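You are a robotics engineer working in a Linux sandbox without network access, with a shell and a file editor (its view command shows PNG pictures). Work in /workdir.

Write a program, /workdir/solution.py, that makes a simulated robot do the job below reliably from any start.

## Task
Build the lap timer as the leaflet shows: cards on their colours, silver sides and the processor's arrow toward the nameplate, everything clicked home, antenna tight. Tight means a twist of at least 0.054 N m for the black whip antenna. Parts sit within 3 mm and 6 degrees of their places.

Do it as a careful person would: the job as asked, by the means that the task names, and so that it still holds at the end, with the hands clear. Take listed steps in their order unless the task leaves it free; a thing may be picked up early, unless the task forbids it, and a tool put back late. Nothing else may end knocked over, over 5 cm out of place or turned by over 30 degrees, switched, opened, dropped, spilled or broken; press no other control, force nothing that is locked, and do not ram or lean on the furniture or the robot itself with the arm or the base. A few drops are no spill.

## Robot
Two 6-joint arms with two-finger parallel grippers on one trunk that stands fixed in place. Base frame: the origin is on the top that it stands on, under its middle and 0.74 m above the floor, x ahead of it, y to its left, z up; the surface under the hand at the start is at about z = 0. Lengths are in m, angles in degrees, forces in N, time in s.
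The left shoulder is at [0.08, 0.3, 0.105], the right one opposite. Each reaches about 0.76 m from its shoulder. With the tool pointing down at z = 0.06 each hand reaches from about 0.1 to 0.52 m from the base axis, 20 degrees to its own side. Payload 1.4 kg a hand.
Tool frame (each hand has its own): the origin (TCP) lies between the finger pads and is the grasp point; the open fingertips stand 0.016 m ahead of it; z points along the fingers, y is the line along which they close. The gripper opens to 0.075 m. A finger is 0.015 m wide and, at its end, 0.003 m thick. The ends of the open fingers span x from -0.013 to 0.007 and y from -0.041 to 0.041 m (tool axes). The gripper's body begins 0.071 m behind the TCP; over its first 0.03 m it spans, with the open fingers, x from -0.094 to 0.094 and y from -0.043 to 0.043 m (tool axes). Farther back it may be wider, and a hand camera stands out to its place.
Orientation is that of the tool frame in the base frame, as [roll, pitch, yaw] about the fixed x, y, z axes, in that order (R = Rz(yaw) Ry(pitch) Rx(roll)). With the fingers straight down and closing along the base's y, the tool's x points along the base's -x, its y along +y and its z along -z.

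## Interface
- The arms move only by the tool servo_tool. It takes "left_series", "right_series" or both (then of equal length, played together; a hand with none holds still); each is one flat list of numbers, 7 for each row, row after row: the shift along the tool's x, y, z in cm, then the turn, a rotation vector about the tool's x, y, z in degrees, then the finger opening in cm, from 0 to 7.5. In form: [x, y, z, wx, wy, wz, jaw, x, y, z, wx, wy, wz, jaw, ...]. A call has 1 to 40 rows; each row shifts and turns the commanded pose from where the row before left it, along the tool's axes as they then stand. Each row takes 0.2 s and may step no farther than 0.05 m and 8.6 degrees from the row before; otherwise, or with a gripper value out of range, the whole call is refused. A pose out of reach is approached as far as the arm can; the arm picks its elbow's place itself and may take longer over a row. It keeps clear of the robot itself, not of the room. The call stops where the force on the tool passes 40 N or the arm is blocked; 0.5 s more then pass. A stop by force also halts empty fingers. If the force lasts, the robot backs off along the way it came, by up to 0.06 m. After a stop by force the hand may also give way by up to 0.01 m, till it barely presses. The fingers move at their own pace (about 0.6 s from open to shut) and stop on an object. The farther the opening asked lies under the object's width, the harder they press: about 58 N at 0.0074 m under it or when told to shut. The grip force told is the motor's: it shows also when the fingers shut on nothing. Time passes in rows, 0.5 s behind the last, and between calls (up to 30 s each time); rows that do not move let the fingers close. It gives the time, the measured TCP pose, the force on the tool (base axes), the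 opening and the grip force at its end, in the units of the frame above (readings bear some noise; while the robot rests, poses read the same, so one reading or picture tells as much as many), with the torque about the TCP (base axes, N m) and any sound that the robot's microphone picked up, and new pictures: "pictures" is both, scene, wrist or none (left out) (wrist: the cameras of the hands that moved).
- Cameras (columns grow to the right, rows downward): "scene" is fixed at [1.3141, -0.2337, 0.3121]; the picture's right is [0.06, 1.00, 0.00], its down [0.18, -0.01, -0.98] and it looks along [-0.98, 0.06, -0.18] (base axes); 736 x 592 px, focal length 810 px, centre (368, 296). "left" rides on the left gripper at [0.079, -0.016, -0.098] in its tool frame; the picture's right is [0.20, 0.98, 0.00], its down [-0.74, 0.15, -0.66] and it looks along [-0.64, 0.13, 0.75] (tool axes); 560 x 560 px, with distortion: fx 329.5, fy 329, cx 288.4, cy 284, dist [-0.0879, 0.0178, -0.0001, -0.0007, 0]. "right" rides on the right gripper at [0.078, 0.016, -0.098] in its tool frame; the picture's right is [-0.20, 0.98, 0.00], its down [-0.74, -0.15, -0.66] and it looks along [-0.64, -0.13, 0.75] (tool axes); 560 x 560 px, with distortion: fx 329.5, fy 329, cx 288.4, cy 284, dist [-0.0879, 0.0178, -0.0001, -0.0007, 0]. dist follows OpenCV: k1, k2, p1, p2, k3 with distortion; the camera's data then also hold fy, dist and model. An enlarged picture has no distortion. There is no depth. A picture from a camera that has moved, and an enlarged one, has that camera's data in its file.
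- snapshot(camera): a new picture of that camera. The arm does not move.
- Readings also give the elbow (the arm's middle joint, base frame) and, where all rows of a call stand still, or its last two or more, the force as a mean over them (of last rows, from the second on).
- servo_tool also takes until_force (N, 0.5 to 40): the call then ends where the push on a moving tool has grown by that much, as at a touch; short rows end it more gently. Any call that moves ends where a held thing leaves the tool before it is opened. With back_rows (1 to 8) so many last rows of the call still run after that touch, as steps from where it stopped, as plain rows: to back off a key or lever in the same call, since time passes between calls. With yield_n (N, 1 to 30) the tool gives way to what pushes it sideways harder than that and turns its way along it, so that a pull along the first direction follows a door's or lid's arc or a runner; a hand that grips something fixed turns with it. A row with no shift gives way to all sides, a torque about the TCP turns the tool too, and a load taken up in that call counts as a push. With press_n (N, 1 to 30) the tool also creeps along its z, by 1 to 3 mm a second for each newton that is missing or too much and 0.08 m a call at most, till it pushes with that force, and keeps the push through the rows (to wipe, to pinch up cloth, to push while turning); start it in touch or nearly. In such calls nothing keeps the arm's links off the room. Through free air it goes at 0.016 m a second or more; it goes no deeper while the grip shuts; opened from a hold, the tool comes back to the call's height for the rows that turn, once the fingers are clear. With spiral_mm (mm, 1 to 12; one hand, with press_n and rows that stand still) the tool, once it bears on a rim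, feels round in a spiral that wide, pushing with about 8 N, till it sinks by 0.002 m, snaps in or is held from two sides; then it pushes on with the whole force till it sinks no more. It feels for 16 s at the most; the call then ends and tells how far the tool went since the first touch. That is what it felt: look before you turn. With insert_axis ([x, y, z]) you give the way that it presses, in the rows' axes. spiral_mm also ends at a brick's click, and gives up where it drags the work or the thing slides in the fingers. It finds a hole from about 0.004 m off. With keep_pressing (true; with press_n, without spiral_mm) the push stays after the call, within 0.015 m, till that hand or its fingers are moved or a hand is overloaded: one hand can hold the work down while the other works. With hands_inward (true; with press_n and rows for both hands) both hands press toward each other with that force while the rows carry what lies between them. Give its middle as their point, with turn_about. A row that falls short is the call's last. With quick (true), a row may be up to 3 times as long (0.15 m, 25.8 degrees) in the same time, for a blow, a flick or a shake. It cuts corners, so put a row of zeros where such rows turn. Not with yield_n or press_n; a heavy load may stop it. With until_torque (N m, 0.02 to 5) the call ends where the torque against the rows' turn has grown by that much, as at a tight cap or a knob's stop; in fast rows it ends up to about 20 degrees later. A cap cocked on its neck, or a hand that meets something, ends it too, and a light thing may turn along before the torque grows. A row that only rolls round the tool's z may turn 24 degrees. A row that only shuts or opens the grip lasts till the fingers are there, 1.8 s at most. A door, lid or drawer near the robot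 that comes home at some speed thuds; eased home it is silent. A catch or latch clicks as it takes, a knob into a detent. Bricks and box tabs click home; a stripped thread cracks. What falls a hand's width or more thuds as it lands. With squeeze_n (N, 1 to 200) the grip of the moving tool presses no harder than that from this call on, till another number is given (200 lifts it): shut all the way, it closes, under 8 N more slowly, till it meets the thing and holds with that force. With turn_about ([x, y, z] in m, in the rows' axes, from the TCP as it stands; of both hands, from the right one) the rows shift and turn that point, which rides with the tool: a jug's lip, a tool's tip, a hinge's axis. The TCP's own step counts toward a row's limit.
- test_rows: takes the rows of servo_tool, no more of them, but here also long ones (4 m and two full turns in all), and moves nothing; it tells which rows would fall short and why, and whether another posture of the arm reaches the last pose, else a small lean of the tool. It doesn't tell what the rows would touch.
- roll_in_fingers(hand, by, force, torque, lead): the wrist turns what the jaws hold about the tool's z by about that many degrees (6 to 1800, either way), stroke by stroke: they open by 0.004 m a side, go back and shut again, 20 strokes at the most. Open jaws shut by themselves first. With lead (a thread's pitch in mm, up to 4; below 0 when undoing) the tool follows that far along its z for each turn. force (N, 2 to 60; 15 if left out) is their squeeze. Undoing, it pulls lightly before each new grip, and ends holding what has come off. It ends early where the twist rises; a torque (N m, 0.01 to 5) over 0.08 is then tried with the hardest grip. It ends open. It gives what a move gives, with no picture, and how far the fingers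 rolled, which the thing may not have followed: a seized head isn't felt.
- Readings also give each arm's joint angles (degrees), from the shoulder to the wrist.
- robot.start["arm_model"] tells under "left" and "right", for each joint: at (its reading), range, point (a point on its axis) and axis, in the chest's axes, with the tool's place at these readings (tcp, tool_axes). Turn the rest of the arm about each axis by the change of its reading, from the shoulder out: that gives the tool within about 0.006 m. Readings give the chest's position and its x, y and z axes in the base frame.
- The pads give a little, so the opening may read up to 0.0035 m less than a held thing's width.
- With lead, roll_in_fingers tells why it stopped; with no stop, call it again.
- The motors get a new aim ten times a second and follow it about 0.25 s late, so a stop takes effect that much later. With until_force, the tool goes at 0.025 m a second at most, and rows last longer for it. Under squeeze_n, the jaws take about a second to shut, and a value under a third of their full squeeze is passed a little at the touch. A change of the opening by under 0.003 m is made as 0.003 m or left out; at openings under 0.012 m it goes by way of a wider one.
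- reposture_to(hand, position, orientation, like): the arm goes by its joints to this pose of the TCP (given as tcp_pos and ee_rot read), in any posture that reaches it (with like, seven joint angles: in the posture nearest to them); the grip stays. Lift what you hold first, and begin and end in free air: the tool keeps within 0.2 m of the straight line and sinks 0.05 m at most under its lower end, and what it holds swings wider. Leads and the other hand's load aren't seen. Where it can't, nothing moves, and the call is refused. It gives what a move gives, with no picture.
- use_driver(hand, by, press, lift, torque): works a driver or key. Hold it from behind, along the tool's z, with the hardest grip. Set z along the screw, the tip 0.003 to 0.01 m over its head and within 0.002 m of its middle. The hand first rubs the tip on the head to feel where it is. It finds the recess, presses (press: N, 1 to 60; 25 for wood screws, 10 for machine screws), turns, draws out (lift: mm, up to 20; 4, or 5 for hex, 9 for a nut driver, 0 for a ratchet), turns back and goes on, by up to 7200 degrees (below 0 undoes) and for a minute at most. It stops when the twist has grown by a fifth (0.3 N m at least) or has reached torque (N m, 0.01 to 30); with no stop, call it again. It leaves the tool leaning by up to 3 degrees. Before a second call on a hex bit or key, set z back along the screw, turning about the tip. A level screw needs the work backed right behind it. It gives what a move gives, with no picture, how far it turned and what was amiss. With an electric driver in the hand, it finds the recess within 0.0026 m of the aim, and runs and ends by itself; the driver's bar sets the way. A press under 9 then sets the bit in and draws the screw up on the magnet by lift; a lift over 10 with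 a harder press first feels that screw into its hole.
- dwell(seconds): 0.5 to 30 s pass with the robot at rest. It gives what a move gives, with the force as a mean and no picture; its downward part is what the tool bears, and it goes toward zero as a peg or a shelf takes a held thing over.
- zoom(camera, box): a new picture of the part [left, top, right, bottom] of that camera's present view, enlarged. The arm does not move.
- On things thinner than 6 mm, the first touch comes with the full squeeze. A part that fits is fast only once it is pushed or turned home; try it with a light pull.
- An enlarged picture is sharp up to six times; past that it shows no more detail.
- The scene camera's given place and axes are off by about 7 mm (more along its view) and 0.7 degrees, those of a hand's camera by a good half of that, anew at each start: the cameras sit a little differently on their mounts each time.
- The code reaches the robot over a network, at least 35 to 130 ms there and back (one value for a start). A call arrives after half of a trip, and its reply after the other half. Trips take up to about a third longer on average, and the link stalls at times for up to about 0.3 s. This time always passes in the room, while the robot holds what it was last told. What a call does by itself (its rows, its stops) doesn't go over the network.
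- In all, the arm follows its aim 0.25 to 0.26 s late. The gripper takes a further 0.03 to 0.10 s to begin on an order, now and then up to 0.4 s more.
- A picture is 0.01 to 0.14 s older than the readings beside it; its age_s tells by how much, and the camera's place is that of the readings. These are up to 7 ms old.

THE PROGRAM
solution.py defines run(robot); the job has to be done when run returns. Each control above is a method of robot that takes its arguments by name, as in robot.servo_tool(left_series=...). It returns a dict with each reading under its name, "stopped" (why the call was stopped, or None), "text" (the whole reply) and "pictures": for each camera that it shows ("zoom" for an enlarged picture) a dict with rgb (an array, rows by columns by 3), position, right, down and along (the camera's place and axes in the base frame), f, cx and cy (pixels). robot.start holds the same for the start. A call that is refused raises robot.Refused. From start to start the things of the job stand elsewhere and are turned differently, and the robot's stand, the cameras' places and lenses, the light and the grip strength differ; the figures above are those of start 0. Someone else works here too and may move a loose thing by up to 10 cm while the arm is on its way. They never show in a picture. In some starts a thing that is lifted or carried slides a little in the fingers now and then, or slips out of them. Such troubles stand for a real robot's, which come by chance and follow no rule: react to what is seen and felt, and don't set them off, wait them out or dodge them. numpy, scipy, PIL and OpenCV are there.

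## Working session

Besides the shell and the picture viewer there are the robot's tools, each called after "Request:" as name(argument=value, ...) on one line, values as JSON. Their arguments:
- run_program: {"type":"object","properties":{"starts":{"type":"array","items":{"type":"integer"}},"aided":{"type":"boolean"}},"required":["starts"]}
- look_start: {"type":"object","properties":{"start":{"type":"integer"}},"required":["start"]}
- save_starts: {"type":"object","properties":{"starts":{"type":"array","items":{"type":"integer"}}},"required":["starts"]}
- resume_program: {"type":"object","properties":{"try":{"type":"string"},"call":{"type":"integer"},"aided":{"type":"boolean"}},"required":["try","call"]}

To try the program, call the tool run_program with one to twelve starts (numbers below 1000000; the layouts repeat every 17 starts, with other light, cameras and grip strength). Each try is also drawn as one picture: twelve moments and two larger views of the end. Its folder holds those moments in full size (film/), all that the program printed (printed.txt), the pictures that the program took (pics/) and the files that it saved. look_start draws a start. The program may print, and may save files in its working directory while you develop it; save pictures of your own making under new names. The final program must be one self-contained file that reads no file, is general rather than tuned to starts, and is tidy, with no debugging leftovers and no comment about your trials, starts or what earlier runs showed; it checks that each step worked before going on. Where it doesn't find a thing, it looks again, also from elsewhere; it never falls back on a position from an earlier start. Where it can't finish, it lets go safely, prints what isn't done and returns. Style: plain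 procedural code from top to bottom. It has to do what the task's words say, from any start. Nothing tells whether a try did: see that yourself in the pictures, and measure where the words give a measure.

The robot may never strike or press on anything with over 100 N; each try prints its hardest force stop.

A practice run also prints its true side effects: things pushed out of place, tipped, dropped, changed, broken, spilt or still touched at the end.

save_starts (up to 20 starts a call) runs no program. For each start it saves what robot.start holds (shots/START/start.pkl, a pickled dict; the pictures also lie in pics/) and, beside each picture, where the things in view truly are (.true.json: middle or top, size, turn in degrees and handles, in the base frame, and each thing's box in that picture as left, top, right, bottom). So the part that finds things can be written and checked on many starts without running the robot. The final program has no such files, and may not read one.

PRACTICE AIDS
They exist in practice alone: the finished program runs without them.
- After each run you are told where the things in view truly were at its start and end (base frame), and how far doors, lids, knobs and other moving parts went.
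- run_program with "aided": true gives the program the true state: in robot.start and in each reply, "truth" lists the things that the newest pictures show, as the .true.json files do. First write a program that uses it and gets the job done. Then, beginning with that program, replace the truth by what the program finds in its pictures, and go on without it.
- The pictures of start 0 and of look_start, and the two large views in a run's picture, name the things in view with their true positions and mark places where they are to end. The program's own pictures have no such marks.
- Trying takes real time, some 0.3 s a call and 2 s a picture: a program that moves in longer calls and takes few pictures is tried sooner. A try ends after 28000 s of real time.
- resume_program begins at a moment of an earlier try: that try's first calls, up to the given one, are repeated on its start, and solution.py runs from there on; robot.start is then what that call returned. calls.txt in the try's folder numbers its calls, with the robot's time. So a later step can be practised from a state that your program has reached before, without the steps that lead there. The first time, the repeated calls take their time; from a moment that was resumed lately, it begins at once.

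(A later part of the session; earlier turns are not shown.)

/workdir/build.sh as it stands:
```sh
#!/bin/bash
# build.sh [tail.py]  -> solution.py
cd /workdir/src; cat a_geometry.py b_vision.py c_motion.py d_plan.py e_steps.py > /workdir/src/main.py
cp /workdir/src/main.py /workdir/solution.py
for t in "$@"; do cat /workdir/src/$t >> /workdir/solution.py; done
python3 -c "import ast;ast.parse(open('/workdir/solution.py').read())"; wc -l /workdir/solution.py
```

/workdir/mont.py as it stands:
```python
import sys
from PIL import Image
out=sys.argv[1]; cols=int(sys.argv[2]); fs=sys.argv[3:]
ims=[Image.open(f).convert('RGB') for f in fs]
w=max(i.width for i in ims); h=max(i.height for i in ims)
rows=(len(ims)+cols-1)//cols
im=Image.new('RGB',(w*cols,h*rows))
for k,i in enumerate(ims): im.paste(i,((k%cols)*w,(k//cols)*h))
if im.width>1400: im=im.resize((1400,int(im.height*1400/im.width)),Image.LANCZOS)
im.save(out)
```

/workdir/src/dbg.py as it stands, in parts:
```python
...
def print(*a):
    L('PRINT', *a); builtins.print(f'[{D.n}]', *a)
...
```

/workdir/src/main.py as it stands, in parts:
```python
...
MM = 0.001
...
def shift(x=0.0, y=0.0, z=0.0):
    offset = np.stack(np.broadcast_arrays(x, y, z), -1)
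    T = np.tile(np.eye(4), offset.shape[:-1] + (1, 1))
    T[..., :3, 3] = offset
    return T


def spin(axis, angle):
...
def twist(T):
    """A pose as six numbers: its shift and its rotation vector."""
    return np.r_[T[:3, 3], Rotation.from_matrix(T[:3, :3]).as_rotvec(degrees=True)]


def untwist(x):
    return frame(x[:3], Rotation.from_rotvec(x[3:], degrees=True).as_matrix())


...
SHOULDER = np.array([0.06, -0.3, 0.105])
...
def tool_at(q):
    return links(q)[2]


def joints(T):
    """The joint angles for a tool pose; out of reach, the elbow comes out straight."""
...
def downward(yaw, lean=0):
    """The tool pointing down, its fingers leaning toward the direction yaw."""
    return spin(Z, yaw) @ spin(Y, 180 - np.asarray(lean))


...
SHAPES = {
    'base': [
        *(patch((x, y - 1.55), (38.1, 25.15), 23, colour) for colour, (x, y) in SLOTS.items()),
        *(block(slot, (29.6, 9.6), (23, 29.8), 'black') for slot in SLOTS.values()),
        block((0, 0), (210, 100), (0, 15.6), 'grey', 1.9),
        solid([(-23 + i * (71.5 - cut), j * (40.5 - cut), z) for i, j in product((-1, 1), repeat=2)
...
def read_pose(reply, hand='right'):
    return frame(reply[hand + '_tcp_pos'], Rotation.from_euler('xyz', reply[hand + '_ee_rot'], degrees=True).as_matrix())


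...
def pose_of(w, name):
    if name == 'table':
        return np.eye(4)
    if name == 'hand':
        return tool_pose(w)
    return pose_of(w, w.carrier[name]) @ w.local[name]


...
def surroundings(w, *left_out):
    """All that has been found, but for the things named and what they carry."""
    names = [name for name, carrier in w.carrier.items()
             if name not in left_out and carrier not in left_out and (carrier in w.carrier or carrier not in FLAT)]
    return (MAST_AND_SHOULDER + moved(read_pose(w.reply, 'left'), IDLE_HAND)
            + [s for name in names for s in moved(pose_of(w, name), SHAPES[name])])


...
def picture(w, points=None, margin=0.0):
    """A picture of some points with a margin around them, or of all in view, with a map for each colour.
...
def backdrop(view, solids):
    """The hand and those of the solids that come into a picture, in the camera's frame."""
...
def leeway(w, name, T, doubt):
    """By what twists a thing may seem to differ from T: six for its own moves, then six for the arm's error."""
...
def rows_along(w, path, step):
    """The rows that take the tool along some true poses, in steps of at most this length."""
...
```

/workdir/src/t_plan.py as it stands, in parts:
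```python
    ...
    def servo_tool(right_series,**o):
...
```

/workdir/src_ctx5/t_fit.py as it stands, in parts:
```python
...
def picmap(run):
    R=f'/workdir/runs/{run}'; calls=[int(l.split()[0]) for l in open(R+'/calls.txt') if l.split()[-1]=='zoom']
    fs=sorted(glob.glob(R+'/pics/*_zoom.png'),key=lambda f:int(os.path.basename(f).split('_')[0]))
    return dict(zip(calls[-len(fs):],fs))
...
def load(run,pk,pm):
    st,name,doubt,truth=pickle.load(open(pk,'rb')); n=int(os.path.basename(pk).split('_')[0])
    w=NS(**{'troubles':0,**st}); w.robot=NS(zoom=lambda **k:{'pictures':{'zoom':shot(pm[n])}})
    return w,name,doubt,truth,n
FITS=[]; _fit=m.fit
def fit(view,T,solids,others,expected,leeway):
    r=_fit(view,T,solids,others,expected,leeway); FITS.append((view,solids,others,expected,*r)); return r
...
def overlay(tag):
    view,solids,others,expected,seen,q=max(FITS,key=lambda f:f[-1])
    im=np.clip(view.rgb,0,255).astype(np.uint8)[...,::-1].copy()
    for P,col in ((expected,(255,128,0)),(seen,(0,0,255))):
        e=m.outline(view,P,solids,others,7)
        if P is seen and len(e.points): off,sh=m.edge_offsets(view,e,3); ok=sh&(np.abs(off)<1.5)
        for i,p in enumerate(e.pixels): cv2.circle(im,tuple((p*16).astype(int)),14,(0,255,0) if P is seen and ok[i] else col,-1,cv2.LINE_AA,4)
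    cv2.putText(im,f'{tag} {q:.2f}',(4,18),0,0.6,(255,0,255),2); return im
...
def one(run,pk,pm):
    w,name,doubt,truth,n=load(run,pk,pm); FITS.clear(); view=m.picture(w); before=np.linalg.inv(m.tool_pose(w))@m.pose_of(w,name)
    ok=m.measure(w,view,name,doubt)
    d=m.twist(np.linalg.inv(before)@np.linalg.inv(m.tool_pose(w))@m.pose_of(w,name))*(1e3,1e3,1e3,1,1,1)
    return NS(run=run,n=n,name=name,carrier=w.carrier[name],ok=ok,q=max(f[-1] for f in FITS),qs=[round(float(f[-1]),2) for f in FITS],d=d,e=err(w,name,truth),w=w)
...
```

```bash
cd /workdir; cat lg.sh; ./lg.sh 027_start10 44 80 | cut -c1-190
```

```text
#!/bin/bash
# lg.sh run from to [pattern-to-drop]
awk -v a=$2 -v b=$3 '{ if (match($0,/#[0-9]+/)) n=substr($0,RSTART+1,RLENGTH-1)+0; if (n>=a && n<=b) print }' /workdir/runs/$1/log.txt | grep -v settled | grep -vE "${4:-zzzz}" | sed -E 's/^ +//; s/ +/ /g; s/\[ /[/g; s/-0\.( |\])/0\1/g; s/\.( |\])/\1/g; s/, .insert_axis.: [^}]*//' | cut -c1-190
#44 t39 6r [11.3 -184.3 -3.1 18.1 0.8 29.3] j0 -> (338,-430,261 h157 s149) g0.0 F[0.8 1.1 0.3] Mz-0.06 sl13 
#45 t40 2r [0.1 0.7 -1.6 -0.1 -0.2 0.6] j0 -> (339,-429,262 h156 s149) g0.0 F[1.1 0.5 0.6] Mz0.01 sl13 
error [1.5 -1.7 -11.8 -0.2 -2.3 1 ] blocked 24358
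>bring_base @46
>plan_slide 
slide 17 (471,28,0 h10 s0) (191,-72,0 h10 s0)
>slide_base 
>grip base 
>travel (437,2,85 h-170 s165) 
#47 t48 18r [24 468.4 205.8 -11.7 17.8 -31.9] j26 -> (440,3,79 h-170 s167) g26.1 F[0.6 -0.3 0.6] Mz0.05 sl8 
#48 t49 2r [1.9 1.4 3.4 0.4 0 -0.1] j26 -> (440,5,75 h-169 s167) g26.1 F[-0.2 0.5 0.1] Mz0.04 sl9 
#49 look base d5 dr1.00 q 0.83 OK [-0.3 1.5 7.1 0.1 -0.5 0.6] | err [3.9 -3 -0.1] yaw -0.1 tilt 0.0/0
#50 t51 3r [-1.2 0.6 16.5 -0.3 -0.3 -0.6] j26 -> (444,7,58 h-169 s166) g26.1 F[1.4 0.8 1.4] Mz0.00 sl14 
#51 look base d1 dr0.23 q 0.74 0.74 OK [0.5 -0.2 0.3 0.2 0 0 ] | err [4.1 -3.1 -0.1] yaw -0.1 tilt 0.0/0
>close_in base 
#52 t53 4r [-1.8 -1.5 20.4 -0.3 0 -0.2] j26 -> (450,7,42 h-169 s166) g26.1 F[-3.2 -3.3 -1.2] Mz-0.01 sl17 
#53 look base d1 dr0.23 q 0.75 OK [0.7 -1.2 -0.3 0 0.1 -0.2] | err [4.4 -3.5 -0.1] yaw -0.2 tilt 0.0/0
#54 t54 2r [0.6 -1.6 4.6 -0.1 0.5 0.2] j26 -> (451,7,41 h-169 s166) g26.1 F[1.1 1 3 ] Mz-0.02 sl18 
#55 look base d1 dr0.16 q 0.76 OK [-0.2 -0.2 0 0 0 0 ] | err [4.3 -3.6 -0.1] yaw -0.2 tilt 0.0/0
#56 t56 2r [0.7 -1.5 3.1 0.1 0.4 0.2] j26 -> (451,6,41 h-169 s166) g26.1 F[-2.5 -1.2 3.1] Mz0.03 sl18 
#57 look base d1 dr0.16 q 0.76 OK [0.5 -0.1 -0.6 -0.1 0 0 ] | err [4.5 -3.6 -0.1] yaw -0.2 tilt 0.0/0
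#58 t57 2r [0.8 -1.3 3.2 0.7 0.3 0 ] j26 -> (451,6,41 h-169 s166) g26.1 F[-3 -1.6 3.7] Mz0.00 sl17 
#59 look base d1 dr0.16 q 0.75 OK [0 -0.2 -0.1 0 0 0 ] | err [4.6 -3.7 -0.1] yaw -0.2 tilt 0.0/0
#60 t58 2r [0.8 -1.3 3.1 0.6 0 0 ] j26 -> (451,6,41 h-169 s166) g25.8 F[1.4 2.7 6.5] Mz0.01 sl17 
#61 look base d1 dr0.15 q 0.76 OK [-0.5 0.2 0 0 0 0 ] | err [4.3 -3.7 -0.1] yaw -0.2 tilt 0.0/0
PRINT red card: cannot centre the fingers on the base
>back_off 
>let_go 
#62 t60 1r [0 0 0 0 0 0] j26 -> (451,6,41 h-169 s166) g25.8 F[2.3 3 5.1] Mz-0.01 sl17 
#63 t61 4r [0.5 -0.3 -18 0 0 0 ] j26 -> (447,2,42 h-169 s168) g26.1 F[-2.3 -2.3 -0.3] Mz0.05 sl15 
#64 t62 3r [-2.2 -0.6 -23.7 0 0 0 ] j26 -> (443,-0,64 h-169 s168) g26.1 F[-2.1 -1.4 -0.4] Mz0.07 sl9 
>bring_base @64
>plan_slide 
slide 17 (471,27,0 h10 s0) (191,-73,0 h10 s0)
>slide_base 
>grip base 
>travel (437,2,85 h-170 s165) 
#65 t65 1r [-0.7 3.3 -17.5 -0.9 -1.4 0.3] j26 -> (442,2,80 h-170 s166) g26.1 F[8.2 6.6 2.3] Mz-0.04 sl8 
#66 t66 2r [1.7 1.3 -1.8 -0.3 0 -0.4] j26 -> (440,4,80 h-169 s167) g26.1 F[1 0.7 0.4] Mz0.03 sl8 
#67 look base d5 dr0.41 q 0.82 OK [-0.7 2 0.8 0 -0.1 0.3] | err [3.4 -2.2 -0.1] yaw 0.0 tilt 0.0/0
#68 t67 3r [-0.1 1.5 20.8 -0.3 -0.1 -0.4] j26 -> (444,6,62 h-169 s166) g26.1 F[-3.6 -3.5 -1.1] Mz-0.06 sl14 
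#69 look base d1 dr0.24 q 0.74 0.74 OK [0.1 0 -0.3 0.2 0.1 0 ] | err [3.5 -2.2 -0.1] yaw 0.0 tilt 0.0/0
>close_in base 
#70 t70 5r [-0.4 -0.7 25.6 -0.2 0.5 0.1] j26 -> (450,9,42 h-169 s166) g26.1 F[7.8 6.5 1.9] Mz-0.03 sl17 
#71 look base d1 dr0.24 q 0.77 OK [0.9 -1.2 0.2 0.1 0 -0.2] | err [3.8 -2.6 -0.1] yaw -0.1 tilt 0.0/0
#72 t71 2r [-0.6 -2.8 3.6 0 0.4 0.3] j26 -> (450,7,41 h-169 s166) g26.1 F[-2.8 -1.4 0.2] Mz-0.02 sl17 
#73 look base d1 dr0.16 q 0.76 OK [0.1 -0.5 -0.1 0 0 -0.1] | err [3.9 -2.8 -0.1] yaw -0.1 tilt 0.0/0
#74 t72 2r [-0.2 -2.2 3.4 0.3 0.1 0.2] j26 -> (450,7,41 h-169 s166) g25.8 F[1.7 3.6 4.2] Mz-0.06 sl17 
#75 look base d1 dr0.16 q 0.76 OK [-0.2 -0.2 -0.3 0 0 0 ] | err [3.8 -2.9 -0.1] yaw -0.1 tilt 0.0/0
#76 t74 2r [-0.1 -2.1 3.4 0.6 0 0.1] j26 -> (450,7,41 h-169 s167) g25.8 F[-3.8 -1.2 2.2] Mz-0.02 sl17 
#77 look base d1 dr0.16 q 0.76 OK [0.5 -0.6 -0.2 -0.1 0 -0.1] | err [4.1 -3.1 -0.1] yaw -0.1 tilt 0.0/0
#78 t75 2r [-0.1 -2.1 3.4 0.5 -0.1 0.1] j26 -> (450,6,40 h-169 s167) g25.8 F[1.3 3.8 5.6] Mz-0.04 sl17 
#79 look base d1 dr0.15 q 0.74 0.74 OK [0 -0.2 -0.2 0 0 0 ] | err [4.1 -3.2 -0.1] yaw -0.1 tilt 0.0/0
PRINT red card: cannot centre the fingers on the base
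>back_off 
>let_go 
#80 t76 1r [0 0 0 0 0 0] j26 -> (450,6,40 h-169 s167) g25.8 F[0.9 3.3 5.7] Mz-0.04 sl17 
```

```bash
cd /workdir; ./lg.sh 027_start13 264 298 | cut -c1-190
```

```text
#264 t296 2r [-4.7 -0.9 -36 5.7 -1.8 -0.7] j46 -> (357,-83,124 h-67 s169) g46.0 F[3.6 0.9 0 ] Mz0.05 sl18 
#265 t301 23r [-85.8 180.7 62.9 7.7 3.9 108.6] j46 -> (251,118,72 h-176 s172) g46.0 F[-1.5 -2.7 -0.8] Mz0.10 sl9 
#266 t302 2r [2.1 2.9 3.1 0.1 -0.3 0 ] j46 -> (248,121,70 h-176 s171) g46.0 F[0.2 -2 0.9] Mz0.01 sl9 
#267 look processor d5 dr1.00 q 0.89 OK [-2.9 -0.3 3.8 0.5 0.3 -0.8] | err [-2.3 -0.8 0 ] yaw 1.3 tilt 0.0/0
#268 t304 3r [0.5 1.9 20.6 0 -0.5 1.1] j46 -> (250,123,47 h-177 s171) g46.0 F[0.3 0.4 -0.4] Mz0.00 sl15 
#269 look processor d1 dr0.71 q 0.90 OK [-0.4 -0.1 0.8 0.2 0.3 -0.1] | err [-2.3 -0.7 0 ] yaw 1.2 tilt 0.0/0
>close_in processor 
#270 t305 4r [-0.6 0.4 19.2 -0.5 -0.2 0 ] j46 -> (253,125,31 h-177 s171) g46.0 F[-0.4 1 0.8] Mz-0.01 sl19 
#271 look processor d1 dr0.51 q 0.90 OK [0.1 1.2 -0.1 0.1 0 -0.2] | err [-2.2 -0.8 0 ] yaw 1.1 tilt 0.0/0
#272 t307 2r [-1 -1.8 3.2 0.1 0 0 ] j46 -> (254,124,27 h-177 s171) g46.0 F[4 8 1.1] Mz-0.03 sl19 
#273 look processor d1 dr0.32 q 0.91 OK [-0.1 -0.2 0.3 0 0 0 ] | err [-2.2 -0.7 0 ] yaw 1.1 tilt 0.0/0
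#274 t308 2r [-0.2 0 -1.6 0.1 0 -0.1] j46 -> (254,124,27 h-177 s171) g46.0 F[0.6 0.6 0.1] Mz0.01 sl19 
#275 look processor d1 dr0.20 q 0.90 OK [0 -0.1 -0.2 0 0 0 ] | err [-2.2 -0.7 0 ] yaw 1.2 tilt 0.0/0
#276 t309 2r [-0.2 0 -1.6 0 0 -0.1] j46 -> (254,122,27 h-177 s171) g46.0 F[-0.6 -1.6 0.5] Mz-0.04 sl19 
#277 look processor d1 dr0.16 q 0.90 OK [-0.2 0.1 -0.1 0 -0.1 0 ] | err [-2.2 -0.6 0 ] yaw 1.2 tilt 0.0/0
#278 t310 2r [-0.6 1 -1.5 -0.1 -0.1 -0.1] j46 -> (255,124,32 h-177 s170) g46.0 F[-2.1 -1.8 -0.4] Mz-0.05 sl18 
#279 look processor d1 dr0.18 q 0.91 OK [0 -0.6 0 0 0 0.1] | err [-2.5 -0.6 0 ] yaw 1.2 tilt 0.0/0
PRINT processor: cannot centre the fingers on the processor
>back_off 
>let_go 
#280 t311 1r [0 0 0 0 0 0] j46 -> (255,124,32 h-177 s170) g46.0 F[-1 -2.4 -0.8] Mz-0.02 sl18 
#281 t312 4r [-0.6 0.1 -18 0 0 0 ] j46 -> (253,122,43 h-177 s171) g46.0 F[0.2 -1.7 -1.3] Mz0.01 sl16 
#282 t313 3r [-2.3 0.1 -23.8 0 0 0 ] j46 -> (252,123,70 h-177 s170) g46.0 F[-0.2 -1.1 0.3] Mz0.01 sl10 
>move_part ('processor', True) @282
>plan_move processor 
grasp [0 2.7 22.9] lean 8 z[0 1.3 -9.9] w30 -> base (26,0,24 h0 s0)
>grip processor 
>travel (244,119,68 h-178 s172) 
#283 t314 1r [3.5 0.7 -4.3 -0.1 0.2 0.4] j46 -> (247,123,72 h-177 s171) g46.0 F[0.4 -1.5 -0.5] Mz0.02 sl9 
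#284 t315 2r [-0.6 0.3 -1.5 -0.3 0 0 ] j46 -> (248,124,73 h-177 s171) g46.0 F[0 1.1 0 ] Mz-0.06 sl9 
#285 look processor d5 dr0.36 q 0.89 OK [0.6 0 0 -0.3 0.1 0.1] | err [-2.5 -1.2 0 ] yaw 1.3 tilt 0.0/0
#286 t317 3r [0.2 -1 23.1 -0.1 0 -0.2] j46 -> (249,123,50 h-177 s171) g46.0 F[1.1 2.5 1 ] Mz-0.05 sl14 
#287 look processor d1 dr0.31 q 0.91 OK [0.1 1.1 0.1 0.3 0.1 -0.2] | err [-2.2 -1.2 0 ] yaw 1.2 tilt 0.0/0
>close_in processor 
#288 t318 4r [-2.4 -0.4 22.2 -0.3 -0.3 0 ] j46 -> (256,124,33 h-178 s170) g46.0 F[-0.5 -1.2 -0.9] Mz0.00 sl20 
#289 look processor d1 dr0.28 q 0.90 OK [-0.6 -0.6 -0.2 0 -0.1 0 ] | err [-2.4 -1 0 ] yaw 1.2 tilt 0.0/0
#290 t319 2r [2.7 -0.4 4.1 0.7 0.3 -0.2] j46 -> (255,124,29 h-177 s171) g46.0 F[-1.4 -2.7 -0.6] Mz-0.05 sl19 
#291 look processor d1 dr0.20 q 0.91 OK [-0.6 -1 0.1 0 -0.1 0.1] | err [-2.8 -0.8 0 ] yaw 1.3 tilt 0.0/0
#292 t320 2r [2 0.3 0.8 0.3 0 0 ] j46 -> (255,124,28 h-177 s171) g46.0 F[-0.3 0.2 1.4] Mz0.00 sl20 
#293 look processor d1 dr0.16 q 0.90 OK [0 -0.3 0 0 -0.1 0.1] | err [-3 -0.8 0 ] yaw 1.3 tilt 0.0/0
#294 t322 2r [1.8 0.2 -0.3 0.4 0 0 ] j46 -> (254,122,27 h-177 s171) g46.0 F[-4.2 -8.3 -0.5] Mz-0.02 sl19 
#295 look processor d1 dr0.17 q 0.90 OK [0.3 0.2 0.2 -0.1 0 0 ] | err [-2.9 -1 0 ] yaw 1.3 tilt 0.0/0
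#296 t323 2r [0.4 1.6 -1 -0.5 -0.1 0.1] j46 -> (251,124,26 h-177 s171) g46.0 F[4 6.8 1.3] Mz0.02 sl19 
#297 look processor d1 dr0.17 q 0.90 OK [-0.9 -0.7 0.5 0.1 0.1 0.1] | err [-3.2 -0.5 0 ] yaw 1.4 tilt 0.0/0
PRINT processor: cannot centre the fingers on the processor
>back_off 
>let_go 
#298 t324 1r [0 0 0 0 0 0] j46 -> (251,124,26 h-177 s171) g46.0 F[0.7 0.8 0.3] Mz0.03 sl19 
```

```bash
cd /workdir/src; cat > probe.py <<'EOF'


def run(robot):
    np.set_printoptions(precision=2, suppress=True, linewidth=200)
    rng = np.random.default_rng(1)
    reply = robot.start
    cmd = read_pose(reply)
    def go(path, step=0.03):
        nonlocal cmd, reply
        w = SimpleNamespace(error=np.eye(4), jaw=0.02)
        rows = rows_along(w, [cmd, *path], step)
        for i in range(0, len(rows), 40):
            reply = robot.servo_tool(right_series=np.round(rows[i:i + 40], 4).ravel().tolist())
        cmd = path[-1]
        return read_pose(reply)
    S = np.array([1, -1, -1, -1, 1, 1])
    def q(T, d): return tool_at(joints(T) + d)
    strategies = {
        'plain': lambda T: [T, T],
        'side.5': lambda T: [q(T, 0.5 * S), T, T],
        'side.5 slow': lambda T: [q(T, 0.5 * S), q(T, 0.5 * S), q(T, 0.25 * S), T, T],
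        'side.8 slow': lambda T: [q(T, 0.8 * S), q(T, 0.8 * S), q(T, 0.4 * S), T, T],
        'side.4/1': lambda T: [q(T, d * S * (.4, .4, .4, 1, 1, 1)) for d in (1, 1, .5, 0, 0)],
        'dither': lambda T: [q(T, d * S) for d in (0.6, 0.6, -0.45, -0.45, 0.3, 0.3, -0.2, 0.1, 0, 0)],
    }
    for out, lean, yaw in ((0.3, 0, 30), (0.45, 8, 80), (0.62, 45, 0)):
        T0 = shift(*SHOULDER[:2]) @ spin(Z, -20) @ shift(out, 0, 0.13) @ downward(0, lean) @ spin(Z, yaw)
        go([T0, T0])
        for name, f in strategies.items():
            E, Q = [], []
            for i in range(11):
                T = shift(*rng.uniform(-1.5 * MM, 1.5 * MM, 3)) @ T0 @ untwist(np.r_[0, 0, 0, rng.uniform(-.4, .4, 3)])
                R = go(f(T))
                E.append(np.r_[(R - T)[:3, 3] * 1000, twist(inv(T) @ R)[3:]]); Q.append(joints(R) - joints(T))
            print(out, f'{name:12}', np.std(E[1:], 0), 'q', np.std(Q[1:], 0), np.mean(Q[1:], 0))
EOF
../build.sh probe.py
```

```text
1484 /workdir/solution.py
```

Request:
run_program(starts=[13])

```text
start 13: the program ran to its end; ended at 318 s after 201 calls; force stops 0; side effects: none; picture: runs/028_start13/film.png
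truly, at the start (base frame, m): timer base middle [0.457, 0.016, 0.015], turned -174.0 degrees; red receiver card middle [0.327, -0.203, 0.025], turned 17.0 degrees; blue receiver card middle [0.422, -0.173, 0.025], turned 17.0 degrees; green receiver card middle [0.375, -0.188, 0.025], turned 17.0 degrees; yellow receiver card middle [0.279, -0.218, 0.025], turned 17.0 degrees; purple processor board middle [0.25, 0.12, 0.01], turned -89.0 degrees; clear cover middle [0.658, -0.132, 0.035], turned 73.0 degrees; orange log stick middle [0.209, 0.024, 0.03], turned 1.0 degrees; black whip antenna middle [0.146, 0.023, 0.059], turned 91.0 degrees; receiver stand middle [0.351, -0.196, 0.007], turned 17.0 degrees; leaflet middle [0.574, 0.224, 0.133], turned -8.0 degrees; small parts stand middle [0.214, 0.024, 0.009], turned 1.0 degrees
truly, at the end (base frame, m): timer base middle [0.457, 0.016, 0.015], turned -174.0 degrees; red receiver card middle [0.327, -0.203, 0.025], turned 17.0 degrees; blue receiver card middle [0.422, -0.173, 0.025], turned 17.0 degrees; green receiver card middle [0.375, -0.188, 0.025], turned 17.0 degrees; yellow receiver card middle [0.279, -0.218, 0.025], turned 17.0 degrees; purple processor board middle [0.25, 0.12, 0.01], turned -89.0 degrees; clear cover middle [0.658, -0.132, 0.035], turned 73.0 degrees; orange log stick middle [0.209, 0.024, 0.03], turned 1.0 degrees; black whip antenna middle [0.146, 0.023, 0.059], turned 91.0 degrees; leaflet middle [0.574, 0.224, 0.133], turned -8.0 degrees; small parts stand middle [0.214, 0.024, 0.009], turned 1.0 degrees; receiver stand middle [0.351, -0.196, 0.007], turned 17.0 degrees
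0.3 plain        [0.81 0.48 0.62 0.19 0.17 0.16] q [0.13 0.24 0.33 0.19 0.17 0.22] [ 0.1   0.14 -0.09  0.1   0.    0.05]
0.3 side.5       [0.68 0.53 0.8  0.1  0.16 0.11] q [0.08 0.15 0.21 0.14 0.09 0.09] [ 0.17 -0.07  0.1  -0.24  0.16  0.2 ]
0.3 side.5 slow  [0.42 0.48 0.68 0.09 0.11 0.11] q [0.09 0.09 0.2  0.12 0.09 0.08] [ 0.17 -0.2   0.16 -0.38  0.18  0.15]
0.3 side.8 slow  [0.43 0.59 0.7  0.06 0.15 0.16] q [0.1  0.09 0.19 0.15 0.11 0.17] [ 0.19 -0.32  0.07 -0.36  0.17  0.15]
0.3 side.4/1     [0.61 0.41 0.81 0.11 0.12 0.1 ] q [0.07 0.16 0.24 0.14 0.09 0.14] [ 0.14 -0.31  0.21 -0.44  0.3   0.23]
0.3 dither       [0.63 0.61 0.62 0.09 0.12 0.09] q [0.1  0.09 0.17 0.1  0.06 0.12] [-0.04 -0.21  0.28 -0.17  0.06 -0.06]
0.45 plain        [0.54 0.35 1.48 0.19 0.11 0.14] q [0.06 0.3  0.33 0.22 0.12 0.12] [ 0.   -0.32  0.46 -0.23  0.05 -0.06]
0.45 side.5       [0.33 0.88 1.5  0.23 0.09 0.14] q [0.12 0.21 0.3  0.24 0.1  0.16] [ 0.11 -0.53  0.61 -0.42  0.14  0.07]
0.45 side.5 slow  [0.71 0.33 0.84 0.14 0.1  0.12] q [0.08 0.16 0.41 0.23 0.12 0.09] [ 0.13 -0.66  0.84 -0.55  0.27  0.05]
0.45 side.8 slow  [0.38 0.38 0.89 0.17 0.08 0.17] q [0.08 0.16 0.36 0.29 0.1  0.2 ] [ 0.09 -1.03  1.67 -1.01  0.11  0.02]
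0.45 side.4/1     [0.6  0.62 1.24 0.21 0.13 0.14] q [0.1  0.15 0.24 0.21 0.1  0.14] [-0.05 -0.86  1.35 -0.89  0.2  -0.03]
0.45 dither       [0.58 0.2  0.79 0.09 0.09 0.09] q [0.04 0.11 0.21 0.18 0.1  0.11] [-0.2  -0.68  1.24 -0.82 -0.03 -0.29]
0.62 plain        [0.69 0.69 3.3  0.17 0.4  0.14] q [0.09 1.   1.47 0.84 0.2  0.12] [-0.13 -2.64  5.58 -2.9  -0.24 -0.21]
0.62 side.5       [0.58 0.74 2.05 0.11 0.23 0.1 ] q [0.08 0.61 1.15 0.74 0.13 0.11] [-0.04 -2.83  5.64 -3.06 -0.06 -0.14]
0.62 side.5 slow  [0.68 0.55 1.53 0.11 0.18 0.09] q [0.07 1.07 2.25 1.24 0.12 0.11] [-0.   -3.15  6.33 -3.46  0.02 -0.1 ]
0.62 side.8 slow  [0.43 0.63 2.52 0.12 0.26 0.11] q [0.05 0.75 1.6  0.83 0.12 0.12] [ 0.07 -3.76  7.74 -4.18  0.   -0.06]
0.62 side.4/1     [0.31 0.69 1.82 0.12 0.17 0.15] q [0.07 0.37 0.77 0.42 0.13 0.14] [-0.01 -2.99  6.11 -3.42  0.11  0.04]
0.62 dither       [0.7  1.02 2.48 0.11 0.26 0.09] q [0.1  0.36 0.95 0.53 0.12 0.09] [-0.1  -2.95  6.27 -3.47 -0.01 -0.23]
```

View /workdir/runs/027_start10/v0059_base.jpg

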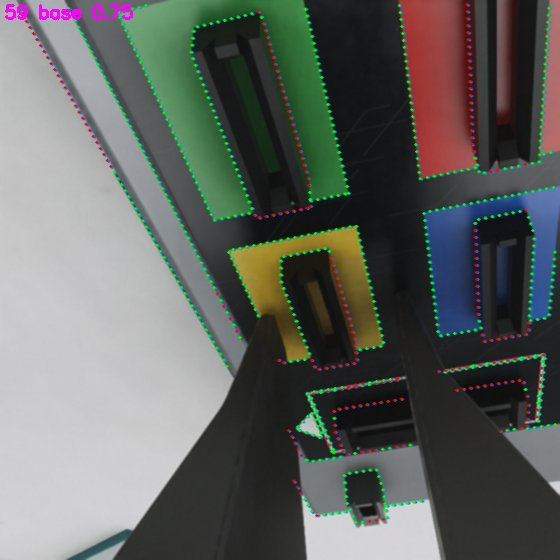

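```bash
cd /workdir; grep -H "^calibrate" runs/027_start*/log.txt runs/025_start*/log.txt | sed -E 's/runs\///; s/log.txt:calibrate//; s/(0\.[0-9]{2})[0-9]+/\1/'; python3 mont.py pics/m.png 2 runs/027_start10/v0002_cal.jpg runs/027_start13/v0002_cal.jpg; for r in 027_start7 027_start8 027_start9 027_start11 027_start12 027_start16; do grep -B4 "cannot centre" runs/$r/log.txt | grep -E " t[0-9]+ " | sed -E 's/^ +//; s/ +/ /g' | cut -c1-110 | sed "s/^/$r /"; done
```

```text
027_start10/ 0.45 [ 2.2  1.4  1.  -0.   0.   0.1]
027_start11/ 0.70 [ 0.1 -1.8  1.6  0.1 -0.  -0.1]
027_start12/ 0.63 [ 3.3  2.6  3.  -0.1  0.   0.1]
027_start13/ 0.57 [ 3.8 -3.9 -0.8  0.1 -0.  -0. ]
027_start15/ 0.78 [-4.2  1.7  3.9  0.1 -0.  -0. ]
027_start16/ 0.43 [ 1.7 -2.2 -3.5 -0.1 -0.   0.1]
027_start7/ 0.82 [ 0.6 -0.7 -0.2 -0.2 -0.   0.1]
027_start8/ 0.81 [-1.   1.2 -0.8  0.  -0.   0. ]
027_start9/ 0.58 [ 3.1 -0.7 -0.5  0.   0.  -0.1]
025_start1/ 0.79 [ 2.7 -2.5  3.2 -0.  -0.   0.1]
025_start2/ 0.52 [-2.9  1.1  0.5 -0.1  0.   0.1]
025_start3/ 0.70 [-0.2 -4.   0.4  0.1 -0.  -0. ]
025_start4/ 0.78 [-4.  -1.6  3.8  0.1 -0.  -0.1]
025_start5/ 0.84 [-3.   1.5  4.6  0.1 -0.  -0.1]
025_start6/ 0.61 [ 2.5  2.5 -6.2 -0.1 -0.   0.1]
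027_start7 #148 t173 2r [-2.5 -1.6 4.2 0.6 -0.7 0.1] j29 -> (264,-321,69 h81 s153) g29.2 F[-0.4 3.9 10.3] Mz0.06 sl15 
027_start7 #150 t174 2r [ 3. -1.7 1.2 0.6 0.2 -0.3] j29 -> (263,-321,68 h81 s153) g29.2 F[ 1. 1.4 13.4] Mz0.09 sl15 
027_start8 #142 t152 3r [ 7.4 0.7 -4.1 0.2 0.5 -0.3] j26 -> (472,29,46 h172 s157) g26.1 F[-1. -2. 0.3] Mz0.02 sl10 
027_start9 #251 t282 2r [ 1.5 -0.1 0.8 -0.1 -0.4 -0.2] j52 -> (364,82,29 h178 s167) g52.1 F[1.6 2.3 1.4] Mz0.01 sl19 
027_start9 #253 t284 4r [ 4.1 -0.3 -0.8 -0.3 -9.2 -0.2] j52 -> (360,82,28 h178 s158) g52.1 F[1.1 2.3 2.5] Mz0.00 sl31 
027_start11 #229 t225 2r [-0.4 -0.9 -1.6 0. -0.8 0.1] j52 -> (280,42,29 h-162 s173) g52.1 F[ 0.3 0.8 -1.1] Mz0.04 sl29 
027_start11 #231 t226 2r [-1.8 1.3 -0.7 -0.1 0.1 -0.4] j52 -> (281,44,33 h-161 s173) g52.1 F[-0.5 -0.3 -0.6] Mz0.00 sl28 
027_start12 #61 t58 2r [ 1.5 -2.9 0.9 -0.1 0.2 0.2] j26 -> (518,-55,39 h-92 s159) g26.0 F[-3.9 -1.1 -0.1] Mz-0.03 sl-7 
027_start12 #366 t438 2r [ 0.1 -4.3 0.3 -1.7 -0.8 0.6] j29 -> (667,-127,76 h-121 s128) g29.0 F[-4.6 -0.8 2.7] Mz-0.11 sl-1
027_start12 #385 t454 2r [-3.2 -3. -0.5 -0.3 0.2 0.2] j29 -> (660,-129,58 h-124 s130) g29.0 F[7.9 1.2 0.8] Mz0.03 sl-4 
027_start12 #433 t504 2r [-2.2 -2.1 2.4 0.8 0.7 0.5] j29 -> (358,-15,70 h174 s175) g30.5 F[-3.5 -2. 4.2] Mz-0.02 sl2 
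027_start12 #435 t506 2r [-2. -2.2 3. 0.5 -0.6 -0.2] j29 -> (358,-15,70 h174 s175) g30.7 F[0.5 2.3 7.3] Mz0.02 sl3 
027_start16 #390 t442 2r [-2.7 -0.2 0.5 0.6 0.4 0. ] j71 -> (671,-93,65 h161 s121) g71.0 F[-2.3 -0.7 0.9] Mz-0.02 sl-8 
027_start16 #392 t443 2r [-3.1 1.7 0.8 0.4 0.1 0.1] j71 -> (671,-93,65 h161 s121) g71.0 F[-2.5 -1.4 1.4] Mz0.03 sl-8 
```

View /workdir/pics/m.png

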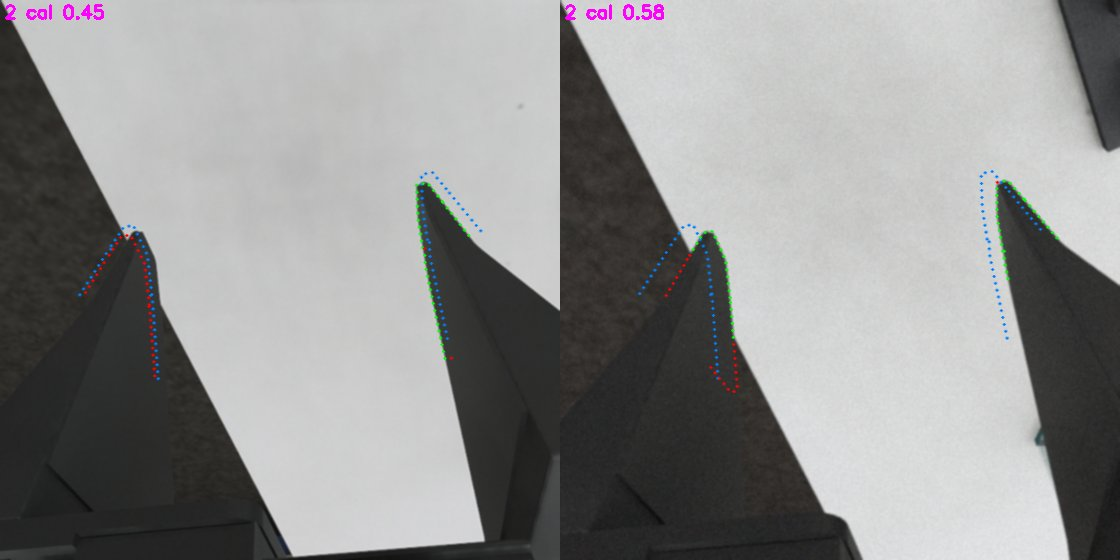

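```bash
cd /workdir; ./lg.sh 027_start7 118 160 ">(travel|close_in|let_go|plan)" | cut -c1-150 | tail -42; python3 mont.py pics/m.png 3 runs/027_start7/v0141_cover.jpg runs/027_start7/v0151_cover.jpg runs/027_start7/v0159_base.jpg
```

```text
#132 t152 1r [0 0 0 0 0 0] j23 -> (480,-329,54 h-90 s148) g23.2 F[-1.6 1 -2.2] Mz-0.01 sl14 
#133 t154 4r [-0.8 -1.8 -18 0.1 0.1 0 ] j23 -> (483,-336,78 h-89 s148) g23.2 F[-1.5 0.5 -0.9] Mz0.00 sl9 
#134 t155 3r [-6.8 -1.4 -22.1 1.3 0.2 -0.8] j23 -> (484,-340,98 h-89 s148) g23.2 F[9.6 -3.7 1.7] Mz0.10 sl6 
#135 look base d15 dr1.00 q 0.28 0.84 OK [-2 1.5 -17.7 -0.1 0.2 0.1] | err [2.4 -15.9 -0.1] yaw -0.2 tilt 0.0/0
>bring_base @135
slide 7 (500,-267,0 h91 s0) (400,-327,0 h76 s0)
>move_part ('cover', False) @135
grasp [-5 0 71.7] lean 30 z[5 0 -8.7] w13 -> table (498,-49,0 h92 s0)
>grip cover 
#136 t164 36r [87 130.4 -12.4 25 -1.6 188.9] j29 -> (273,-298,130 h81 s155) g29.2 F[3.5 2.2 2.6] Mz0.00 sl9 
#137 t165 1r [11 -1.6 18 4.7 -2 -2.4] j29 -> (273,-295,110 h83 s154) g29.2 F[0.6 -0.5 2.7] Mz0.05 sl9 
#138 t166 2r [0.3 0.8 0.9 0.4 -0.3 -0.3] j29 -> (273,-295,107 h83 s154) g29.2 F[1.7 0.8 0.3] Mz-0.05 sl9 
#139 look cover d5 dr1.00 q 0.33 0.66 OK [0.1 -16 -4.3 -1.1 -0.5 -1.1] | err [10.2 -19.7 0 ] yaw 176.8 tilt 0.0/0
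#140 t167 4r [2.2 -12.3 24 0.9 -0.2 0.6] j29 -> (261,-302,86 h83 s153) g29.2 F[1.3 0.9 0.6] Mz0.01 sl10 
#141 look cover d1 dr0.72 q 0.59 0.59 0.59 0.59 0.52 0.59 0.59 OK [2.6 0 0.9 -0.1 0.1 -0.3] | err [10.2 -19.8 0 ] yaw 176.7 tilt 0.0/0
#142 t169 4r [-2.1 0.2 23.5 0.2 0.1 0.3] j29 -> (263,-313,70 h82 s154) g29.2 F[-1.6 1.9 2.5] Mz-0.03 sl14 
#143 look cover d1 dr0.52 q 0.62 0.62 0.61 0.61 0.61 0.62 0.61 OK [2.1 0.8 1.1 0.2 0 -0.1] | err [9.3 -19 0 ] yaw 176.6 tilt 0.0/0
#144 t170 2r [-2.3 -1.4 4.3 0.6 -0.3 0 ] j29 -> (263,-314,69 h82 s154) g29.2 F[-0.8 4.6 7.2] Mz0.02 sl15 
#145 look cover d1 dr0.32 q 0.58 0.58 0.59 0.59 0.54 0.63 0.60 OK [1 0.6 0 0 -0.1 0 ] | err [9.4 -18.2 0 ] yaw 176.7 tilt 0.0/0
#146 t172 2r [-2.2 -1.5 4 0.6 -0.8 0.1] j29 -> (263,-315,69 h82 s154) g29.2 F[0.1 4.4 7 ] Mz0.10 sl15 
#147 look cover d1 dr0.20 q 0.60 0.60 0.60 0.44 0.53 0.62 0.48 OK [0.5 0 -0.2 0.1 0 -0.1] | err [9.3 -18.4 0 ] yaw 176.6 tilt 0.0/0
#148 t173 2r [-2.5 -1.6 4.2 0.6 -0.7 0.1] j29 -> (264,-321,69 h81 s153) g29.2 F[-0.4 3.9 10.3] Mz0.06 sl15 
#149 look cover d1 dr0.19 q 0.61 0.57 0.62 0.64 0.58 0.56 0.62 OK [0.1 0.7 0.3 0.1 0 -0.5] | err [9.6 -12.5 0 ] yaw 177.1 tilt 0.0/0
#150 t174 2r [3 -1.7 1.2 0.6 0.2 -0.3] j29 -> (263,-321,68 h81 s153) g29.2 F[1 1.4 13.4] Mz0.09 sl15 
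#151 look cover d1 dr0.16 q 0.59 0.58 0.61 0.52 0.56 0.55 0.59 OK [-0.2 -0.1 -0.2 0 0 0 ] | err [9.6 -12.3 0 ] yaw 177.1 tilt 0.0/0
PRINT red card: cannot centre the fingers on the cover
>back_off 
#152 t176 1r [0 0 0 0 0 0] j29 -> (263,-321,68 h81 s153) g29.2 F[0 2.1 12.1] Mz0.04 sl15 
#153 t177 4r [0.4 0.1 -18.1 0.2 0.1 0 ] j29 -> (256,-317,70 h82 s152) g29.2 F[-1 -1.6 -1.2] Mz0.00 sl12 
#154 t178 3r [-5.4 0 -22.6 0.1 0 0 ] j29 -> (256,-311,92 h82 s152) g29.2 F[-3.3 -0.9 -2.4] Mz-0.06 sl10 
>bring_base @154
slide 7 (500,-267,0 h91 s0) (400,-327,0 h76 s0)
>slide_base 
>grip base 
#155 t180 2r [-8.3 0.6 -16.2 -5.1 1.6 2.7] j66 -> (257,-310,110 h79 s153) g66.4 F[1.1 -0.5 -1.3] Mz0.01 sl10 
#156 t187 31r [-148.3 -3 21.5 -19.3 0.9 -188.9] j66 -> (484,-233,84 h-90 s176) g66.4 F[-8 -1.7 -3 ] Mz-0.02 sl14 
#157 t188 2r [-1.2 -0.5 3.8 -0.8 -0.2 -0.7] j66 -> (485,-231,80 h-90 s176) g66.4 F[-3.5 -0.9 -1.4] Mz-0.02 sl13 
#158 look base d5 dr1.00 q 0.17 0.28 0.27 FAIL [0 0 0 0 0 0] | err [18.4 40.1 -0.1] yaw 0.8 tilt 0.0/0
#159 look base d15 dr1.00 q 0.14 0.27 0.35 FAIL [0 0 0 0 0 0] | err [18.4 40.1 -0.1] yaw 0.8 tilt 0.0/0
PRINT red card: the base is not where it was
>back_off 
#160 t189 1r [0 0 0 0 0 0] j66 -> (485,-231,80 h-90 s176) g66.4 F[-3 0.1 -1.1] Mz-0.04 sl13 
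```

View /workdir/pics/m.png

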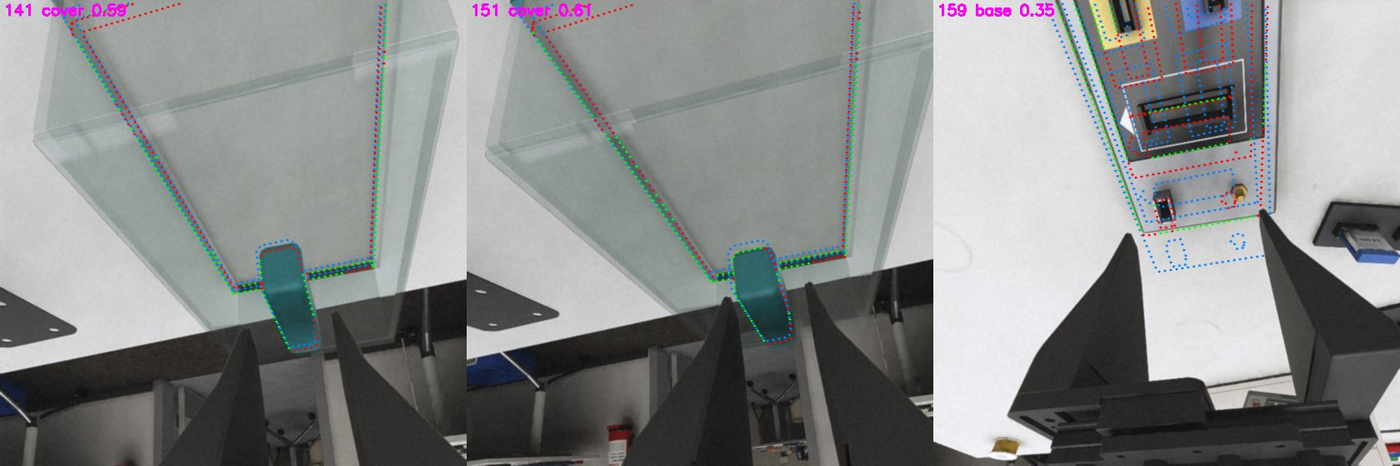

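```bash
cd /workdir/src; cat t_fit.py; python3 - <<'EOF'
import cv2,glob
f=sorted(glob.glob('/workdir/runs/027_start7/pics/*'))
print(len(f),f[60:66])
EOF
```

```text
"""replay saved measurements. t_fit.py all run... | one run call[:name] ..."""
import sys,os,glob,json,pickle,numpy as np,cv2
from types import SimpleNamespace as NS
import main as m
np.set_printoptions(precision=1,suppress=True,linewidth=200)
TN={'base':'timer base','card stand':'receiver stand','parts stand':'small parts stand','leaflet':'leaflet','processor':'purple processor board','cover':'clear cover','log stick':'orange log stick','antenna':'black whip antenna',**{c+' card':c+' receiver card' for c in m.SLOTS}}
def picmap(run):
    R=f'/workdir/runs/{run}'; calls=[int(l.split()[0]) for l in open(R+'/calls.txt') if l.split()[-1]=='zoom']
    fs=sorted(glob.glob(R+'/pics/*_zoom.png'),key=lambda f:int(os.path.basename(f).split('_')[0]))
    return dict(zip(calls[-len(fs):],fs))
def shot(f):
    s=json.load(open(f[:-4]+'.json')); s['rgb']=cv2.imread(f)[...,::-1].copy(); return s
def load(run,pk,pm):
    st,name,doubt,truth=pickle.load(open(pk,'rb')); n=int(os.path.basename(pk).split('_')[0])
    w=NS(**{'troubles':0,**st}); w.robot=NS(zoom=lambda **k:{'pictures':{'zoom':shot(pm[n])}})
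    return w,name,doubt,truth,n
FITS=[]; _fit=m.fit
def fit(view,T,solids,others,expected,leeway):
    r=_fit(view,T,solids,others,expected,leeway); FITS.append((view,solids,others,expected,*r)); return r
m.fit=fit
def overlay(tag):
    view,solids,others,expected,seen,q=max(FITS,key=lambda f:f[-1])
    im=np.clip(view.rgb,0,255).astype(np.uint8)[...,::-1].copy()
    for P,col in ((expected,(255,128,0)),(seen,(0,0,255))):
        e=m.outline(view,P,solids,others,7)
        if P is seen and len(e.points): off,sh=m.edge_offsets(view,e,3); ok=sh&(np.abs(off)<1.5)
        for i,p in enumerate(e.pixels): cv2.circle(im,tuple((p*16).astype(int)),14,(0,255,0) if P is seen and ok[i] else col,-1,cv2.LINE_AA,4)
    cv2.putText(im,f'{tag} {q:.2f}',(4,18),0,0.6,(255,0,255),2); return im
def err(w,name,truth):
    t=truth.get(TN[name]); T=m.pose_of(w,name); pts=m.corners(m.SHAPES[name]); c=m.apply(T,(pts.min(0)+pts.max(0))[None]/2)
    if not t: return np.full(4,np.nan)
    if name!='base' and w.carrier[name] in ('base','hand'):
        b=truth[TN['base']]; B=m.shift(*b['centre'][:2])@m.spin(2,b['yaw']); e=m.apply(np.linalg.inv(m.pose_of(w,'base')),c)[0]
        if np.abs(e[:2]).max()>0.11 or w.drift>0.3: return np.full(4,np.nan)
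        return np.r_[(e-m.apply(np.linalg.inv(B),np.array([t['centre']]))[0])*1000,m.slant(T)-t['tilt']]
    return np.r_[np.nan,np.nan,np.nan,m.slant(T)-t['tilt']]
def one(run,pk,pm):
    w,name,doubt,truth,n=load(run,pk,pm); FITS.clear(); view=m.picture(w); before=np.linalg.inv(m.tool_pose(w))@m.pose_of(w,name)
    ok=m.measure(w,view,name,doubt)
    d=m.twist(np.linalg.inv(before)@np.linalg.inv(m.tool_pose(w))@m.pose_of(w,name))*(1e3,1e3,1e3,1,1,1)
    return NS(run=run,n=n,name=name,carrier=w.carrier[name],ok=ok,q=max(f[-1] for f in FITS),qs=[round(float(f[-1]),2) for f in FITS],d=d,e=err(w,name,truth),w=w)
if __name__=='__main__':
    if sys.argv[1]=='one':
        ims=[]
        for a in sys.argv[2:]:
            if 'start' in a: run=a; pm=picmap(run); continue
            for pk in sorted(glob.glob(f"/workdir/runs/{run}/st/{a.split(':')[0]}_{(a.split(':')+[''])[1]}*.pkl")):
                r=one(run,pk,pm); print(r.n,r.name,r.carrier,r.ok,r.qs,r.d,r.e); ims.append(overlay(f'{r.n} {r.name}'))
        while len(ims)%3: ims.append(ims[0]*0)
        im=np.vstack([np.hstack(ims[i:i+3]) for i in range(0,len(ims),3)]); cv2.imwrite('/workdir/pics/m.png',cv2.resize(im,None,fx=1400/im.shape[1],fy=1400/im.shape[1],interpolation=cv2.INTER_AREA))
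    else:
        out=[]
        for run in sys.argv[3:]:
            pm=picmap(run)
            for pk in glob.glob(f'/workdir/runs/{run}/st/*.pkl'):
                if os.path.basename(pk).split('_')[1][0]=='f': continue
                r=one(run,pk,pm); del r.w; out.append(r)
        pickle.dump(out,open(sys.argv[2],'wb'))
442 ['/workdir/runs/027_start7/pics/046_zoom.json', '/workdir/runs/027_start7/pics/046_zoom.png', '/workdir/runs/027_start7/pics/047_zoom.json', '/workdir/runs/027_start7/pics/047_zoom.png', '/workdir/runs/027_start7/pics/050_zoom.json', '/workdir/runs/027_start7/pics/050_zoom.png']
```

```bash
cd /workdir/src; python3 - <<'EOF'
import t_fit as t, main as m, numpy as np, cv2
run='027_start7'; pm=t.picmap(run); ims=[]
for n in (139,145):
    w,name,doubt,truth,n=t.load(run,f'/workdir/runs/{run}/st/{n}_cover.pkl',pm)
    r=t.one(run,f'/workdir/runs/{run}/st/{n}_cover.pkl',pm); print(r.qs,r.d)
    a=t.overlay(str(n)); 
    view=m.picture(w); T=m.pose_of(w,'cover'); solids=m.SHAPES['cover']; others=m.backdrop(view,m.surroundings(w,'cover'))
    for dz in (-8,-4,0,4,8):
        t.FITS.clear(); s,q=m.fit(view,m.shift(z=dz*1e-3)@T,solids,others,T,m.leeway(w,'cover',T,0.01)*3)
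        print(n,dz,'%.2f'%q,m.twist(np.linalg.inv(T)@s)*(1e3,1e3,1e3,1,1,1))
    raw=cv2.imread(pm[n]); ims+=[a,cv2.convertScaleAbs(raw,alpha=1.5,beta=-60)]
cv2.imwrite('/workdir/pics/m.png',np.vstack([np.hstack(ims[:2]),np.hstack(ims[2:])]))
EOF
```

```text
[0.33, 0.66] [  0.1 -16.   -4.3  -1.1  -0.5  -1.1]
139 -8 0.31 [ 6.1 -2.3 -6.4  1.9  1.5 -0.9]
139 -4 0.31 [ 5.9 -2.3 -6.3  2.   1.5 -1. ]
139 0 0.31 [ 6.2 -2.3 -6.5  1.9  1.5 -1. ]
139 4 0.31 [ 6.3 -2.3 -6.6  1.8  1.4 -1. ]
139 8 0.31 [ 6.2 -2.2 -6.7  1.9  1.3 -1. ]
[0.58, 0.58, 0.59, 0.59, 0.54, 0.63, 0.6] [ 1.   0.6  0.   0.  -0.1  0. ]
145 -8 0.60 [ 1.2  0.6  0.   0.  -0.   0. ]
145 -4 0.60 [ 1.3  0.6  0.   0.  -0.   0. ]
145 0 0.59 [ 1.3  0.6  0.   0.  -0.   0. ]
145 4 0.60 [1.3 0.6 0.  0.  0.  0. ]
145 8 0.59 [ 1.2  0.6  0.   0.  -0.   0. ]
```

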